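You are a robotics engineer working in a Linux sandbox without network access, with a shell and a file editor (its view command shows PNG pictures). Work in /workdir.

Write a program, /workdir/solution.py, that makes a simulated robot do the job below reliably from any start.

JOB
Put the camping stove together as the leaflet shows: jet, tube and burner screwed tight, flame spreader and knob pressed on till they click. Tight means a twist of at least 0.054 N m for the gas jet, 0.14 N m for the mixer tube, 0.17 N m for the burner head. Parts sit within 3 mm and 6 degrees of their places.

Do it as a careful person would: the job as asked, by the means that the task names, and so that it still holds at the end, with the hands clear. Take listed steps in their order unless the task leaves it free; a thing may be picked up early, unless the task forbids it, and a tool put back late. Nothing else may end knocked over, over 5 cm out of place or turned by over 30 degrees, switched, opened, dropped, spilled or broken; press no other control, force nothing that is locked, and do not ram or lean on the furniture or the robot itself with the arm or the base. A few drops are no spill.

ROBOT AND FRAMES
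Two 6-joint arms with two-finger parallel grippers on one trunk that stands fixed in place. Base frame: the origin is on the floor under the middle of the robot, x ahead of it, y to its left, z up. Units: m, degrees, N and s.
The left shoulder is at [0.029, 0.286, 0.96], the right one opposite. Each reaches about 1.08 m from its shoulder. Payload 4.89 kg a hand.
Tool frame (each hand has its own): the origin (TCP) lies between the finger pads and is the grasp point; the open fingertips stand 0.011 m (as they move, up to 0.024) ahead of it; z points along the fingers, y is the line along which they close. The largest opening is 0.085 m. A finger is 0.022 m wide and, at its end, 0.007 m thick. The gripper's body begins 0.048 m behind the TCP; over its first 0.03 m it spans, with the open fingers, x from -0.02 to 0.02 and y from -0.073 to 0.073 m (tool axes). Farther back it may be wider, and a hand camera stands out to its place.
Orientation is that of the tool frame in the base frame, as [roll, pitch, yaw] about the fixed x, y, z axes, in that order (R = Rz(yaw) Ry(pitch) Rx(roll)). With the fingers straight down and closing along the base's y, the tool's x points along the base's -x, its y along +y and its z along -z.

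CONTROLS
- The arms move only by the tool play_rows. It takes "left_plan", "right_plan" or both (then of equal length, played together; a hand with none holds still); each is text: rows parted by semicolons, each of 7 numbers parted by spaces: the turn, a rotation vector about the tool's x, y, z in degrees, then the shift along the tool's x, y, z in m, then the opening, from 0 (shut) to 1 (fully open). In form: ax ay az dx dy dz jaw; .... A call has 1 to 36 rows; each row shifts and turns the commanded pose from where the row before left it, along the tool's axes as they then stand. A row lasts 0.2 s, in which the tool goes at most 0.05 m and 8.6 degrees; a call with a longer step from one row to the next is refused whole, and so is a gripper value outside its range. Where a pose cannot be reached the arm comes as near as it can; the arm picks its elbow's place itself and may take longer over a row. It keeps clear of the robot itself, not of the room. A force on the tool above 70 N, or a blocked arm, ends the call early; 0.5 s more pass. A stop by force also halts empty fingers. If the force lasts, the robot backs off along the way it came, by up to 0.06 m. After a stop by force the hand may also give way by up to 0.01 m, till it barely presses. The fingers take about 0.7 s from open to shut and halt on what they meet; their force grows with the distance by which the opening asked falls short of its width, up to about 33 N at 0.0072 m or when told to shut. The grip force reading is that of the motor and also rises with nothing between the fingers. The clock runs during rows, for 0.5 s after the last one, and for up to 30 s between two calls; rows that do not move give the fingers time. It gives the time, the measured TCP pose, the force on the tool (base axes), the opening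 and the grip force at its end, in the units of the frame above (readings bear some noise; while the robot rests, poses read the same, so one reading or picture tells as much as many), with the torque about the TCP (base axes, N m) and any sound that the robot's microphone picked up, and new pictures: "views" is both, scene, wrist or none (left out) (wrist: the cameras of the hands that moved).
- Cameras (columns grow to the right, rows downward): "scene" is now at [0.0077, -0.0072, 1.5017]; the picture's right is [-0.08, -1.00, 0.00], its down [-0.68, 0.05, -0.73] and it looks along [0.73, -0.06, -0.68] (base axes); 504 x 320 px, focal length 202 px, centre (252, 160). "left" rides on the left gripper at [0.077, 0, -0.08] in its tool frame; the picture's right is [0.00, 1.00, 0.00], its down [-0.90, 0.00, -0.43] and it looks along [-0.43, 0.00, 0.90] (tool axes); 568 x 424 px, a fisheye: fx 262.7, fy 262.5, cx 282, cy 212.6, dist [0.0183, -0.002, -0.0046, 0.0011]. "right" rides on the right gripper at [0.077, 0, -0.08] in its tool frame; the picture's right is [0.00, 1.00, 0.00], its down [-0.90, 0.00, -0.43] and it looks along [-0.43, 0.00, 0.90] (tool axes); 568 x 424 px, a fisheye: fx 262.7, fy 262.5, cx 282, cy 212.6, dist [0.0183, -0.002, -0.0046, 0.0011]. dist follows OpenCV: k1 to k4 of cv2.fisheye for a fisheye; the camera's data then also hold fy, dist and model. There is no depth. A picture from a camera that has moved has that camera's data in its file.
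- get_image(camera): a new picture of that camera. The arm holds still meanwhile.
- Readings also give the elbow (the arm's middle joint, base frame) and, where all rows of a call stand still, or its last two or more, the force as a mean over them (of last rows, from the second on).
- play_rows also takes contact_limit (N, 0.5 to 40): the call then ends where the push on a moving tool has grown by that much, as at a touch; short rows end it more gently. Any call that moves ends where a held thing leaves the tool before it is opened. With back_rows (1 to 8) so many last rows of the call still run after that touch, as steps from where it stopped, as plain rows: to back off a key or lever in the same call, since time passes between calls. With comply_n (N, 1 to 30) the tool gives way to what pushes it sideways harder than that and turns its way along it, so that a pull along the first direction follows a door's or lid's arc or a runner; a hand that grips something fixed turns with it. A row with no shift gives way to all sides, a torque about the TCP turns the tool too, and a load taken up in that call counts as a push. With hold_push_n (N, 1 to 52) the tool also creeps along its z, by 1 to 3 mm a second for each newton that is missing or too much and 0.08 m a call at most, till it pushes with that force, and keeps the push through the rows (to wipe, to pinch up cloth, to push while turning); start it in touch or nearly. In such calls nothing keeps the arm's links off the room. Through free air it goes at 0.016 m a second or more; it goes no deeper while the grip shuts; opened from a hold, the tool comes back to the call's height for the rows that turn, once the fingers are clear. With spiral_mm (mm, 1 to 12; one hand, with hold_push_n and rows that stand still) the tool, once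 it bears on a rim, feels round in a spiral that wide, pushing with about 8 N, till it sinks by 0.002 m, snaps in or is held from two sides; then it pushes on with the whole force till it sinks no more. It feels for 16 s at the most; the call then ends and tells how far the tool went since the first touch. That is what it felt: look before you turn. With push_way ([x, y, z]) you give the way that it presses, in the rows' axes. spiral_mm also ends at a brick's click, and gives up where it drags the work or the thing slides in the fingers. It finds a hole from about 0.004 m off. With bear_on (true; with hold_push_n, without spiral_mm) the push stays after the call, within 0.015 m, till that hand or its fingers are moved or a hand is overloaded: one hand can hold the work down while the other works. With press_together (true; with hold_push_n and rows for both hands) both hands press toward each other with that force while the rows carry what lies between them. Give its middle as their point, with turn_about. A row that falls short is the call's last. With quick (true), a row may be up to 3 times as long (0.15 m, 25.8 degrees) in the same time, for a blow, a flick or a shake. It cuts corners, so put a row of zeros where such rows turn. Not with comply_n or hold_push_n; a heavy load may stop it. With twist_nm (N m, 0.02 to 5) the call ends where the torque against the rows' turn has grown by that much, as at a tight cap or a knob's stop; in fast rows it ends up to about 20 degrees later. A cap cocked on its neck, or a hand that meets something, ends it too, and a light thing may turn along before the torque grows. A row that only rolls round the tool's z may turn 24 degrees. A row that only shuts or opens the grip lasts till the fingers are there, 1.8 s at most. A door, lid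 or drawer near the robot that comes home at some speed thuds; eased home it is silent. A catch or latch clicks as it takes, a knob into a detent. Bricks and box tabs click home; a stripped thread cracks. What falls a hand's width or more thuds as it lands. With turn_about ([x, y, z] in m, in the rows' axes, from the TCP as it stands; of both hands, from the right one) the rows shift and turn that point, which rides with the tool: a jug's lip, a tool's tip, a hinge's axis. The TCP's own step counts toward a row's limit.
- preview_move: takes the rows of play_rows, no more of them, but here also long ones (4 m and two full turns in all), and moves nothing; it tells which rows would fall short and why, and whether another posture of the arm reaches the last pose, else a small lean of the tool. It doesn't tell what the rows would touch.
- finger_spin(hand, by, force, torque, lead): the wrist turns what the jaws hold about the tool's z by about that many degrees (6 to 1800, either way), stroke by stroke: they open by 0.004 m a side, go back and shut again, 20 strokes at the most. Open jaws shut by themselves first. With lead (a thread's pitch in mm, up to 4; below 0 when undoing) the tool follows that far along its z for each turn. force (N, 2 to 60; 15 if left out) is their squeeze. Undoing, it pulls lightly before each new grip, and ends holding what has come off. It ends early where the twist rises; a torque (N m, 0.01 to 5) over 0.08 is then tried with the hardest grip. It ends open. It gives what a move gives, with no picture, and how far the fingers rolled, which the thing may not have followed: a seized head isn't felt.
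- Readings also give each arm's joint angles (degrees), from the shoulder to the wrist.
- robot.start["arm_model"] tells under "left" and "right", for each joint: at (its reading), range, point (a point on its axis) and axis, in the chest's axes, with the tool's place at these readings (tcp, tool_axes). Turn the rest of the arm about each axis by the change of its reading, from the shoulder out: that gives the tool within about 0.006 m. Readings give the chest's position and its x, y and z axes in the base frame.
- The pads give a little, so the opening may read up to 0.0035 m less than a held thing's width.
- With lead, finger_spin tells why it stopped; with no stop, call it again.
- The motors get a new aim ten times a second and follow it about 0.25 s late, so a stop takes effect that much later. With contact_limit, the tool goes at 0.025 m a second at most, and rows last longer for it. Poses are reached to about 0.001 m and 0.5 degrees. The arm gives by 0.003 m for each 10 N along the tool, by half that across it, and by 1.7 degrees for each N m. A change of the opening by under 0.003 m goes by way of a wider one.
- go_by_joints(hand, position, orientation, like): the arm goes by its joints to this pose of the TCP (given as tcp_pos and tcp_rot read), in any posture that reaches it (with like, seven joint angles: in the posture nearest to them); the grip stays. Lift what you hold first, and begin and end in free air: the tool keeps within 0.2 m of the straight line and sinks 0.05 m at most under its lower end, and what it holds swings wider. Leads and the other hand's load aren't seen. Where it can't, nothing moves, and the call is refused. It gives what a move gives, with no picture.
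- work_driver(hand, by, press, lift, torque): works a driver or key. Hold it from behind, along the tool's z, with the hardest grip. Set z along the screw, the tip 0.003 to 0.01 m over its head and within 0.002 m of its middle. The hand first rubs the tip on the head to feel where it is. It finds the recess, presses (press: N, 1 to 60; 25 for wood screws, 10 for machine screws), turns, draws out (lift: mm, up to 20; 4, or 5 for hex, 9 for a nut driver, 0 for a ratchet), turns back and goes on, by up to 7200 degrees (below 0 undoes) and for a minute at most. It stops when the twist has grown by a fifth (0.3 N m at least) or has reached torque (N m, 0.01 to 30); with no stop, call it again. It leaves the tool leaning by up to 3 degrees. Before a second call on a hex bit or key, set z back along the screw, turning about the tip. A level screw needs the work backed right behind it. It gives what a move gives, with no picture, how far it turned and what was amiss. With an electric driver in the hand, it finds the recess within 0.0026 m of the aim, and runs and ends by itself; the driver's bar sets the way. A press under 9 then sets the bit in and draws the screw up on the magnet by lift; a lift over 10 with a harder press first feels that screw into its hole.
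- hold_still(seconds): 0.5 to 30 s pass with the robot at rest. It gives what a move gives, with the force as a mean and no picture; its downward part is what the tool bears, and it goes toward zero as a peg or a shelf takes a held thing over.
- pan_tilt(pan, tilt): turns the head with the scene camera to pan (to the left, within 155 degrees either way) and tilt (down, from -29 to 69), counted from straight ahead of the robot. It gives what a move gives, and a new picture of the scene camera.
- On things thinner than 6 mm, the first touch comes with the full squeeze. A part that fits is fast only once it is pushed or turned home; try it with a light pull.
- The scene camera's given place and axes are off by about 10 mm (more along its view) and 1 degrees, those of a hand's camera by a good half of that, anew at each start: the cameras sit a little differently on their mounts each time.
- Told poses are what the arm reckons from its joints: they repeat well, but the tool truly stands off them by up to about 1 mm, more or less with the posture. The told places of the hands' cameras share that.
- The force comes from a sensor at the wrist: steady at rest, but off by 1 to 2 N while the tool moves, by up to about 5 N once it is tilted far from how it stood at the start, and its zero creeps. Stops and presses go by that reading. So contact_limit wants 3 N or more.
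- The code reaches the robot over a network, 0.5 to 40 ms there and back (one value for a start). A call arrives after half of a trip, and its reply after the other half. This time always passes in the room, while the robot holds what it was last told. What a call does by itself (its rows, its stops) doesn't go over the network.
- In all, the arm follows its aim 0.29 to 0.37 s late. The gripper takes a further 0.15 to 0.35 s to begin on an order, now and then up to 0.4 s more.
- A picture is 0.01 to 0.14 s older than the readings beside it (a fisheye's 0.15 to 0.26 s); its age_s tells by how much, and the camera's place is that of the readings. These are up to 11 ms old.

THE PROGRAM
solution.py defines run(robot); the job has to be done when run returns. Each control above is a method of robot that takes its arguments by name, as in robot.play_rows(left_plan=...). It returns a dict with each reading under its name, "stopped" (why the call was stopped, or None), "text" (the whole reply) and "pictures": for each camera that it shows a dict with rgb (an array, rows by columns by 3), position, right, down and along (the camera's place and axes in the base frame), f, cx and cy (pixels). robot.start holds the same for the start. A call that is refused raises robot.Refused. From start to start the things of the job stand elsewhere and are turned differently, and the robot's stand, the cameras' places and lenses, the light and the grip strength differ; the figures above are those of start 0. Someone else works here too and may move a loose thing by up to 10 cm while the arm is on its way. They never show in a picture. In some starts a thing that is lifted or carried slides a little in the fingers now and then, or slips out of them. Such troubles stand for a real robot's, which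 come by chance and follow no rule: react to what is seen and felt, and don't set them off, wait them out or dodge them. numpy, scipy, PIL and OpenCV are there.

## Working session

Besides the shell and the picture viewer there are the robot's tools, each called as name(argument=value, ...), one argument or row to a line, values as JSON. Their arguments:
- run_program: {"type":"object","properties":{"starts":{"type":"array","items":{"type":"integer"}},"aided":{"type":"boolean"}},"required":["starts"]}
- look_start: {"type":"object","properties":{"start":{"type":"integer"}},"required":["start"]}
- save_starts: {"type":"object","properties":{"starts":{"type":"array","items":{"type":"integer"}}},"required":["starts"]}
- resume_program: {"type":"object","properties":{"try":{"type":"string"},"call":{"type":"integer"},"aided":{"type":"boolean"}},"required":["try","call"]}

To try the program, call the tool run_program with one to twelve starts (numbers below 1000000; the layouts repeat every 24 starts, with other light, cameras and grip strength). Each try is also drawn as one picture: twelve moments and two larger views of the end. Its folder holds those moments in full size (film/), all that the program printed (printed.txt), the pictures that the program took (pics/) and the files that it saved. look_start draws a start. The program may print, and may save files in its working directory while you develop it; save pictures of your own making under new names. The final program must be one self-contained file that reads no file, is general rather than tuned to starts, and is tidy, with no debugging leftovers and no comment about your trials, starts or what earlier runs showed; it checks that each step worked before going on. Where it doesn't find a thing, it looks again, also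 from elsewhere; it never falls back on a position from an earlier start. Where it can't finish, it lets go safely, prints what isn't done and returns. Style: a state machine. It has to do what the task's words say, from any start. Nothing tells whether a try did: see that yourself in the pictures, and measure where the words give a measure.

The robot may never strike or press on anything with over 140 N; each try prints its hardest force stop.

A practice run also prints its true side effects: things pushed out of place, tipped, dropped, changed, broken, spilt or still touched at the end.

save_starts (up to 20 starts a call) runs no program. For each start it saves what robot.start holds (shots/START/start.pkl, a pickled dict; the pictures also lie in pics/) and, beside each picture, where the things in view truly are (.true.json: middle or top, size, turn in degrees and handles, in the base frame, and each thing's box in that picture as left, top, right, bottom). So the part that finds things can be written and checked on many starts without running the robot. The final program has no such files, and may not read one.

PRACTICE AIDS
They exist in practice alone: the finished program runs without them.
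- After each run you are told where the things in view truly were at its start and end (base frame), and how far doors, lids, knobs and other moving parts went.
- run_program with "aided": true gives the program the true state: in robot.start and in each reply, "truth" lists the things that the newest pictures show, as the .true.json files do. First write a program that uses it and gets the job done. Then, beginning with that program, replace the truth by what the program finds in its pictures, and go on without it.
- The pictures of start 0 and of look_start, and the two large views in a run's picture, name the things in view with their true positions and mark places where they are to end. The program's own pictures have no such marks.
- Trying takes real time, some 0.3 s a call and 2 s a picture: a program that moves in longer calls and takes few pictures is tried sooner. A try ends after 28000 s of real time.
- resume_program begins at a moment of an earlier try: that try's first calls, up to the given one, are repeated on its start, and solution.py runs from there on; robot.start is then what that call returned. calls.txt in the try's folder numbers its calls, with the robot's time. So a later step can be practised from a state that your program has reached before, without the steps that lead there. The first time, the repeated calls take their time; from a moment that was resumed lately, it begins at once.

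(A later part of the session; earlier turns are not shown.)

View /tmp/a.png

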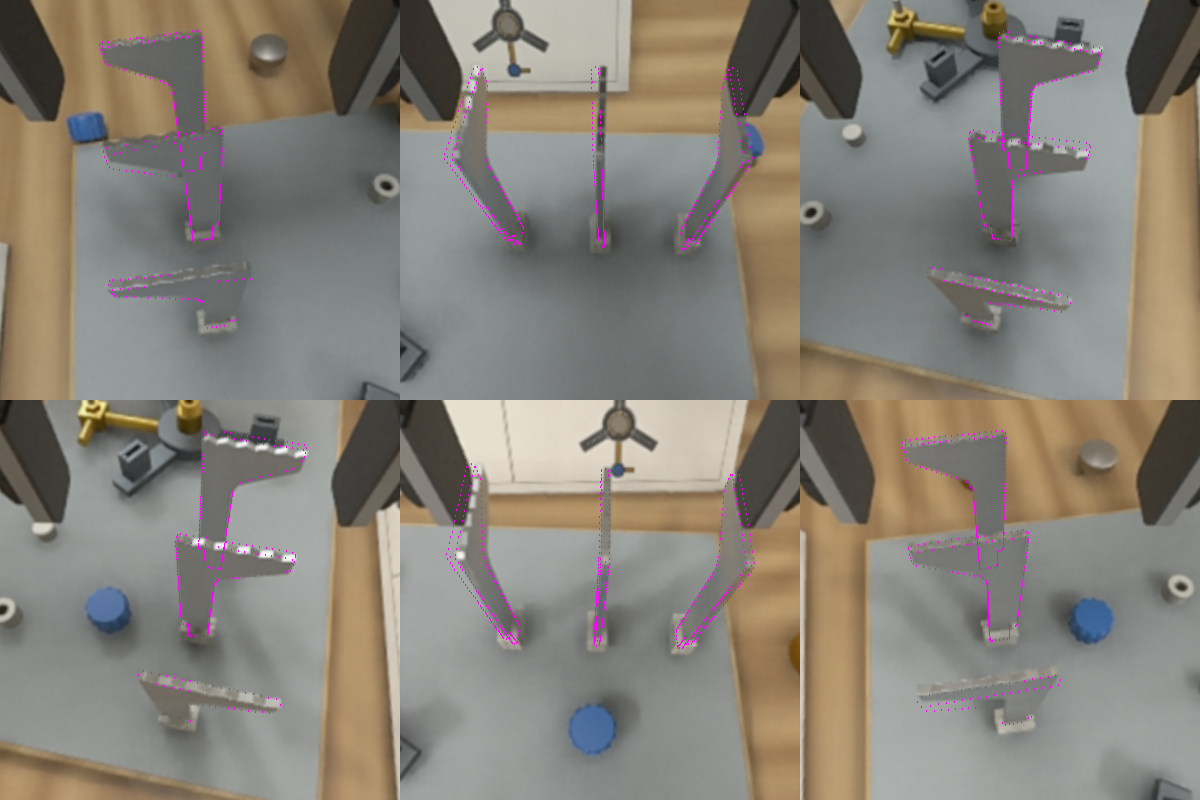

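```bash
cd /workdir; df -h . | tail -1; du -sh runs; ls runs/016_start13/pics | head -8; cat runs/016_start13/pics/$(ls runs/016_start13/pics | grep json | sed -n 5p) | head -c 900; echo; head -c 700 runs/016_start13/calls.txt; echo; grep -n "snap" runs/013*/log.txt | head -3; sed -n 60,100p runs/010_start19/log.txt | cut -c1-220
```

```text
/dev/vda        252G  3.0G   79G   4% /
1.5G	runs
000_left.json
000_left.png
000_right.json
000_right.png
000_scene.json
000_scene.png
001_left.json
001_left.png
{"position": [0.5434, -0.3166, 1.1731], "right": [-0.0011, 1.0, -0.0002], "down": [0.9033, 0.0011, 0.429], "along": [0.429, 0.0003, -0.9033], "f": 262.7, "cx": 282.0, "cy": 212.6, "fy": 262.5, "dist": [0.0183, -0.002, -0.0046, 0.0011], "model": "fisheye", "age_s": 0.23}
1 0.1 s get_image
2 1.9 s play_rows
3 1.9 s get_image
4 3.5 s play_rows
5 8.0 s play_rows
6 8.0 s get_image
7 10.2 s play_rows
8 10.2 s get_image
9 12.4 s play_rows
10 12.4 s get_image
11 14.7 s play_rows
12 14.7 s get_image
13 16.9 s play_rows
14 16.9 s get_image
15 19.1 s play_rows
16 19.1 s get_image
17 22.8 s play_rows
18 27.2 s play_rows
19 27.2 s get_image
20 29.4 s play_rows
21 29.4 s get_image
22 31.7 s play_rows
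23 31.7 s get_image
24 33.9 s play_rows
25 33.9 s get_image
26 36.1 s play_rows
27 36.1 s get_image
28 38.4 s play_rows
29 38.4 s get_image
30 41.8 s play_rows
31 41.8 s get_image
32 44.0 s play_rows
33 44.0 s get_image
34 46.3 s play_rows
35 46.3 s get_image
36 47.3 s play_
4:#4 R 312.6 contact=5 p=0.8302,0.0001,0.8825 r=180.0,-0.2,-160.2 F=-0.2,-0.7,1.5 Tz=0.0 w=0.0 g=33.6 stopped in row 14 (right hand): TOUCH heard: snap
18:#18 R 332.9 contact=5 p=0.7504,0.0004,0.8097 r=-179.9,0.1,-179.9 F=0.0,-0.1,1.2 Tz=0.05 w=0.0252 g=43.0 stopped in row 7 (right hand): TOUCH heard: snap
#53 L 106.0 contact=5 p=0.8298,-0.0006,0.8263 r=179.8,0.0,180.0 F=0.1,0.5,0.5 Tz=0.02 w=0.0218 g=42.8 stopped in row 11 (left hand): TOUCH 
TRUTH mixer tube [0.831, 0.0, 0.807] 54.0 0 [0.784, 0.83] base [0.825, 0.0, 0.77] -90.0
foot 0.7838349624109858
#55 L 111.1 hold_pu=4 twist_n=0.08 p=0.8314,-0.0007,0.8256 r=180.0,-0.4,-0.3 F=2.6,0.2,2.8 Tz=0.06 w=0.0218 g=43.4  
total 180.34536201453128 (np.float64(0.04281204354367529), np.float64(160.4261553168288)) [  19.9   64.1    0.    37.4  101.9   90.1 -160.5]
#56 L 114.8  p=0.8299,-0.0008,0.826 r=-180.0,0.2,-60.0 F=0.0,0.1,-0.4 Tz=0.03 w=0.0316 g=0.1  
#57 L 116.0  p=0.8303,-0.0006,0.8263 r=-179.9,0.2,-59.9 F=2.4,1.0,0.3 Tz=0.05 w=0.0218 g=42.7  
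#58 L 120.5 hold_pu=4 twist_n=0.08 p=0.83,-0.0007,0.8254 r=-180.0,-0.2,-0.3 F=0.2,1.3,3.6 Tz=0.03 w=0.0218 g=42.4  
total 480.77101702991183 (np.float64(0.043281611180170376), np.float64(160.41305658370874)) [  19.9   64.1    0.    37.4  101.7   90.  -160.4]
#59 L 124.1  p=0.8295,-0.0009,0.8266 r=180.0,0.1,-59.8 F=0.0,0.2,-0.4 Tz=0.02 w=0.0323 g=0.1  
#60 L 125.6  p=0.8305,-0.001,0.8267 r=-180.0,0.1,-60.2 F=-0.5,-0.1,-0.1 Tz=0.05 w=0.0218 g=42.6  
#61 L 130.2 hold_pu=4 twist_n=0.08 p=0.8305,-0.001,0.8259 r=-179.9,-0.4,0.2 F=2.0,0.2,2.8 Tz=0.04 w=0.0218 g=42.8  
total 780.3248666650954 (np.float64(0.04319763839365398), np.float64(159.8600134942893)) [  19.9   64.1    0.    37.5  101.9   90.2 -159.9]
#62 L 133.9  p=0.8301,-0.0009,0.8265 r=180.0,0.2,-59.7 F=0.1,0.4,-0.2 Tz=0.01 w=0.0316 g=0.0  
#63 L 135.2  p=0.8303,-0.0008,0.8266 r=180.0,0.1,-59.7 F=0.7,0.5,-0.1 Tz=0.01 w=0.0218 g=42.8  
#64 L 141.8 hold_pu=4 twist_n=0.08 p=0.8302,-0.0008,0.8257 r=179.9,0.0,21.8 F=0.5,0.3,-0.1 Tz=-0.1 w=0.0218 g=43.1 stopped in row 19 (left hand): the torque grew by the amount asked 
total 1058.8613201425687 (np.float64(0.04256855917725633), np.float64(138.35072772352243)) [  19.9   64.2    0.    37.2  101.4   90.  -138.3]
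#65 L 143.0 hold_pu=10 p=0.8302,-0.0008,0.8257 r=179.9,-0.1,19.5 F=-2.1,1.2,11.0 Tz=0.16 w=0.0218 g=43.2  
#66 L 144.3 hold_pu=10 p=0.8302,-0.0009,0.8257 r=179.9,-0.2,16.6 F=-1.8,1.4,10.0 Tz=0.2 w=0.0218 g=42.9  
#67 L 145.5 hold_pu=10 p=0.8302,-0.0009,0.8257 r=179.9,-0.2,13.7 F=-2.0,1.4,10.5 Tz=0.21 w=0.0218 g=42.5  
#68 L 146.8 hold_pu=10 p=0.8301,-0.0009,0.8257 r=179.9,-0.3,10.4 F=-2.5,1.3,10.4 Tz=0.24 w=0.0218 g=42.6  
TRUTH mixer tube [0.83, -0.001, 0.804] 62.0 0 [0.781, 0.827] base [0.824, -0.001, 0.77] -90.0
#70 L 148.1  p=0.83,-0.0009,0.8238 r=179.9,-0.3,10.3 F=-0.2,0.2,-0.7 Tz=0.03 w=0.0343 g=0.1  
#71 L 149.3  p=0.8305,-0.0011,0.9033 r=179.9,-0.3,10.4 F=-0.2,0.0,-1.2 Tz=-0.01 w=0.0343 g=0.1  
TRUTH mixer tube [0.83, -0.001, 0.804] 62.0 0 [0.781, 0.827] base [0.824, -0.001, 0.77] -90.0
#73 L 154.8  p=0.6219,0.3311,0.9513 r=-179.9,-0.2,179.8 F=0.1,0.2,-0.6 Tz=0.02 w=0.0343 g=0.0  
== air collar
#74 L 157.4  p=0.6721,0.147,0.7831 r=-179.9,-0.2,179.7 F=0.3,0.0,-0.3 Tz=0.04 w=0.0503 g=0.1  
#75 L 158.7  p=0.672,0.1472,0.7682 r=-179.9,-0.2,179.7 F=0.1,0.2,-0.4 Tz=0.04 w=0.0503 g=0.1  
#76 L 160.8  p=0.672,0.1472,0.7681 r=-179.9,-0.2,179.7 F=-0.2,0.2,-0.4 Tz=0.05 w=0.0296 g=42.8  
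#77 L 164.1  p=0.829,-0.0013,0.8611 r=-179.9,-0.2,179.7 F=-0.4,0.2,-0.6 Tz=0.03 w=0.0296 g=43.4  
#79 L 168.6 contact=5 p=0.8291,-0.0011,0.8119 r=180.0,-0.1,179.7 F=0.5,0.7,0.1 Tz=0.03 w=0.0296 g=42.9 stopped in row 19 (left hand): TOUCH 
TRUTH air collar [0.83, -0.001, 0.791] -21.0 0 [0.784, 0.798] base [0.824, -0.001, 0.77] -90.0
foot 0.7829792001122142
#81 L 170.2  p=0.829,-0.0011,0.8119 r=180.0,-0.1,179.7 F=0.3,0.6,-0.7 Tz=0.01 w=0.0425 g=0.1  
#82 L 171.7  p=0.8285,-0.0012,0.905 r=180.0,-0.2,179.7 F=0.0,0.2,-0.6 Tz=0.0 w=0.0425 g=0.1  
TRUTH air collar [0.83, -0.001, 0.791] -21.0 0 [0.784, 0.798] base [0.824, -0.001, 0.77] -90.0
#84 L 174.6  p=0.6184,0.3292,0.9506 r=179.9,0.1,-179.8 F=0.2,0.2,-0.6 Tz=0.01 w=0.0425 g=0.1  
== wind guard
#85 L 178.0  p=0.9323,0.2785,0.7826 r=179.9,0.1,-179.8 F=-0.2,0.2,-0.4 Tz=0.02 w=0.0785 g=0.1  
#86 L 179.3  p=0.932,0.2785,0.7675 r=179.9,0.1,-179.8 F=0.3,-0.2,-0.5 Tz=0.02 w=0.0785 g=0.1  
```

```bash
cd /workdir; grep -A2 "contact=5" runs/014_start19/log.txt | grep -v "^--\|TRUTH" | sed 's/stopped in.*TOUCH//; s/ r=[^ ]*//; s/contact=5//; s/Tz.*//' | paste - - | cut -c1-150 | head -60; ls dev/job.py
```

```text
#13 L 17.0  p=0.8296,0.0031,0.8041 F=0.4,-0.7,1.1 	offset 4 foot 0.7805 [-4.000e-04  3.100e-03  8.041e-01]
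#17 L 21.0  p=0.8306,0.0038,0.804 F=0.2,-0.5,0.8 	offset 3 foot 0.7804 [6.00e-04 2.80e-03 8.04e-01]
#21 L 25.0  p=0.8298,0.0039,0.8043 F=0.3,0.0,0.4 	offset 2.3 foot 0.7807 [-2.000e-04  2.900e-03  8.043e-01]
#25 L 30.0  p=0.8293,0.0018,0.7902 F=0.5,-0.5,0.1 	offset 1.6 foot 0.7666 [-7.000e-04  8.000e-04  7.902e-01]
#39 R 49.3  p=0.8297,0.0047,0.8062 F=0.6,-0.2,0.0 	offset 4 foot 0.781 [-3.000e-04  3.700e-03  8.062e-01]
#43 R 53.4  p=0.8305,0.0039,0.8049 F=0.1,0.0,0.4 	offset 3 foot 0.7797 [5.000e-04 2.900e-03 8.049e-01]
#47 R 57.5  p=0.83,0.0045,0.8049 F=0.5,-0.2,0.8 	offset 2.3 foot 0.7797 [9.13829062e-07 2.39528556e-03 8.04900000e-01]
#51 R 61.9  p=0.8299,0.004,0.7988 F=1.0,-0.8,1.0 	offset 1.6 foot 0.7736 [-9.90861709e-05  8.95285561e-04  7.98800000e-01]
#65 L 79.8  p=0.8301,0.0077,0.8231 F=0.2,0.3,0.7 	offset 4 foot 0.7894 [1.00913829e-04 4.59528556e-03 8.23100000e-01]
#69 L 83.1  p=0.8303,0.0059,0.8228 F=0.1,0.5,0.4 	offset 3 foot 0.7891 [3.00913829e-04 2.79528556e-03 8.22800000e-01]
#73 L 86.6  p=0.8304,0.0058,0.823 F=-0.2,-0.2,0.6 	offset 2.3 foot 0.7893 [4.00913829e-04 2.69528556e-03 8.23000000e-01]
#77 L 90.3  p=0.8294,0.004,0.8194 F=0.4,-0.3,0.1 	offset 1.6 foot 0.7857 [-5.99086171e-04  8.95285561e-04  8.19400000e-01]
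#147 L 188.6  p=0.8313,0.0074,0.842 F=0.1,0.2,0.4 	offset 4 foot 0.7995 [3.00913829e-04 4.29528556e-03 8.42000000e-01]
#151 L 193.0  p=0.8306,0.0055,0.8286 F=0.4,0.0,-1.8 	offset 3 foot 0.7861 [-3.99086171e-04  2.39528556e-03  8.28600000e-01]
#155 L 197.8  p=0.8309,0.0069,0.8264 F=-0.3,-0.3,0.2 	offset 2.3 foot 0.7839 [0.00090091 0.00179529 0.8264    ]
#224 L 297.3  p=0.8308,0.0101,0.841 F=0.4,-0.8,0.4 	offset 4 foot 0.8121 [-1.99086171e-04  3.99528556e-03  8.41000000e-01]
#228 L 301.7  p=0.8313,0.0105,0.8409 F=0.0,0.2,0.2 	offset 3 foot 0.812 [3.03655038e-04 3.29060302e-03 8.40900000e-01]
#232 L 306.1  p=0.8316,0.0094,0.8412 F=0.6,0.5,0.1 	offset 2.3 foot 0.8123 [6.03655038e-04 2.19060302e-03 8.41200000e-01]
#236 L 310.5  p=0.83,0.0094,0.8412 F=0.2,0.4,0.5 	offset 1.6 foot 0.8123 [-0.00099634  0.0021906   0.8412    ]
#240 L 316.9  p=0.831,0.0077,0.8118 F=0.2,0.0,0.3 	offset 1.0 foot 0.7829 [3.65503789e-06 4.90603020e-04 8.11800000e-01]
#254 L 336.3  p=0.8311,0.0103,0.8578 F=0.4,-0.2,0.4 	offset 4 foot 0.8302 [1.03655038e-04 3.09060302e-03 8.57800000e-01]
#258 L 339.5  p=0.8312,0.0103,0.8577 F=0.0,0.3,0.5 	offset 3 foot 0.8301 [2.03655038e-04 3.09060302e-03 8.57700000e-01]
#262 L 342.9  p=0.8312,0.0097,0.8576 F=-0.1,-0.1,0.3 	offset 2.3 foot 0.83 [2.03655038e-04 2.49060302e-03 8.57600000e-01]
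#266 L 347.0  p=0.8311,0.0076,0.8436 F=0.3,-0.3,1.2 	offset 1.6 foot 0.816 [1.03655038e-04 3.90603020e-04 8.43600000e-01]
#280 R 364.7  p=0.8308,0.0111,0.8697 F=0.3,-0.3,1.4 	offset 4 foot 0.8275 [-1.96344962e-04  3.89060302e-03  8.69700000e-01]
#284 R 368.1  p=0.8312,0.0101,0.8697 F=-0.1,0.2,1.0 	offset 3 foot 0.8275 [2.03655038e-04 2.89060302e-03 8.69700000e-01]
#288 R 371.8  p=0.8313,0.0085,0.8675 F=0.1,-3.0,1.6 	offset 2.3 foot 0.8253 [3.03655038e-04 1.29060302e-03 8.67500000e-01]
#292 R 375.6  p=0.8315,0.0088,0.8685 F=-0.2,-1.9,0.2 	offset 1.6 foot 0.8263 [5.03655038e-04 1.59060302e-03 8.68500000e-01]
#296 R 379.3  p=0.8314,0.0083,0.867 F=0.3,-2.5,-1.6 	offset 1.0 foot 0.8248 [4.03655038e-04 1.09060302e-03 8.67000000e-01]
#300 R 383.3  p=0.8308,0.0076,0.8608 F=0.0,0.1,1.3 	offset 0 foot 0.8186 [-1.96344962e-04  3.90603020e-04  8.60800000e-01]
#358 R 481.6  p=0.8314,0.0111,0.8813 F=0.0,-0.5,1.5 	offset 4 foot 0.8444 [4.00913829e-04 3.99528556e-03 8.81300000e-01]
#362 R 485.0  p=0.8315,0.0101,0.8812 F=0.5,0.3,1.9 	offset 3 foot 0.8443 [5.00913829e-04 2.99528556e-03 8.81200000e-01]
#366 R 488.4  p=0.8305,0.0095,0.8814 F=0.7,-0.3,0.9 	offset 2.3 foot 0.8445 [-4.99086171e-04  2.39528556e-03  8.81400000e-01]
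#370 R 492.1  p=0.8315,0.0084,0.88 F=1.4,-1.1,0.6 	offset 1.6 foot 0.8431 [5.00913829e-04 1.29528556e-03 8.80000000e-01]
#374 R 495.8  p=0.8313,0.0081,0.8801 F=1.3,-0.6,1.0 	offset 1.0 foot 0.8432 [3.00913829e-04 9.95285561e-04 8.80100000e-01]
#378 R 499.4  p=0.8313,0.0075,0.8795 F=2.3,0.4,0.8 	offset 0 foot 0.8426 [3.00913829e-04 3.95285561e-04 8.79500000e-01]
#393 R 518.0  p=0.7525,0.0078,0.8204 F=-0.3,-3.0,2.0 	offset 4 foot 0.7882 [-5.10965949e-04  2.05657326e-03  8.20400000e-01]
#397 R 521.2  p=0.7528,0.0084,0.8209 F=-0.7,-1.5,0.9 	offset 3 foot 0.7887 [-2.10965949e-04  2.65657326e-03  8.20900000e-01]
#401 R 524.4  p=0.7528,0.0078,0.8199 F=-1.6,-2.0,1.3 	offset 2.3 foot 0.7877 [-2.10965949e-04  2.05657326e-03  8.19900000e-01]
#405 R 527.7  p=0.7535,0.0079,0.8206 F=-1.9,-1.0,0.6 	offset 1.6 foot 0.7884 [4.89034051e-04 2.15657326e-03 8.20600000e-01]
#409 R 531.0  p=0.7532,0.0072,0.82 F=-0.4,0.0,0.5 	offset 1.0 foot 0.7878 [1.89034051e-04 1.45657326e-03 8.20000000e-01]
#413 R 534.2  p=0.7531,0.0058,0.8201 F=0.6,0.4,0.6 	offset 0 foot 0.7879 [8.90340513e-05 5.65732635e-05 8.20100000e-01]ls: cannot access 'dev/job.py': No such file or directory
```

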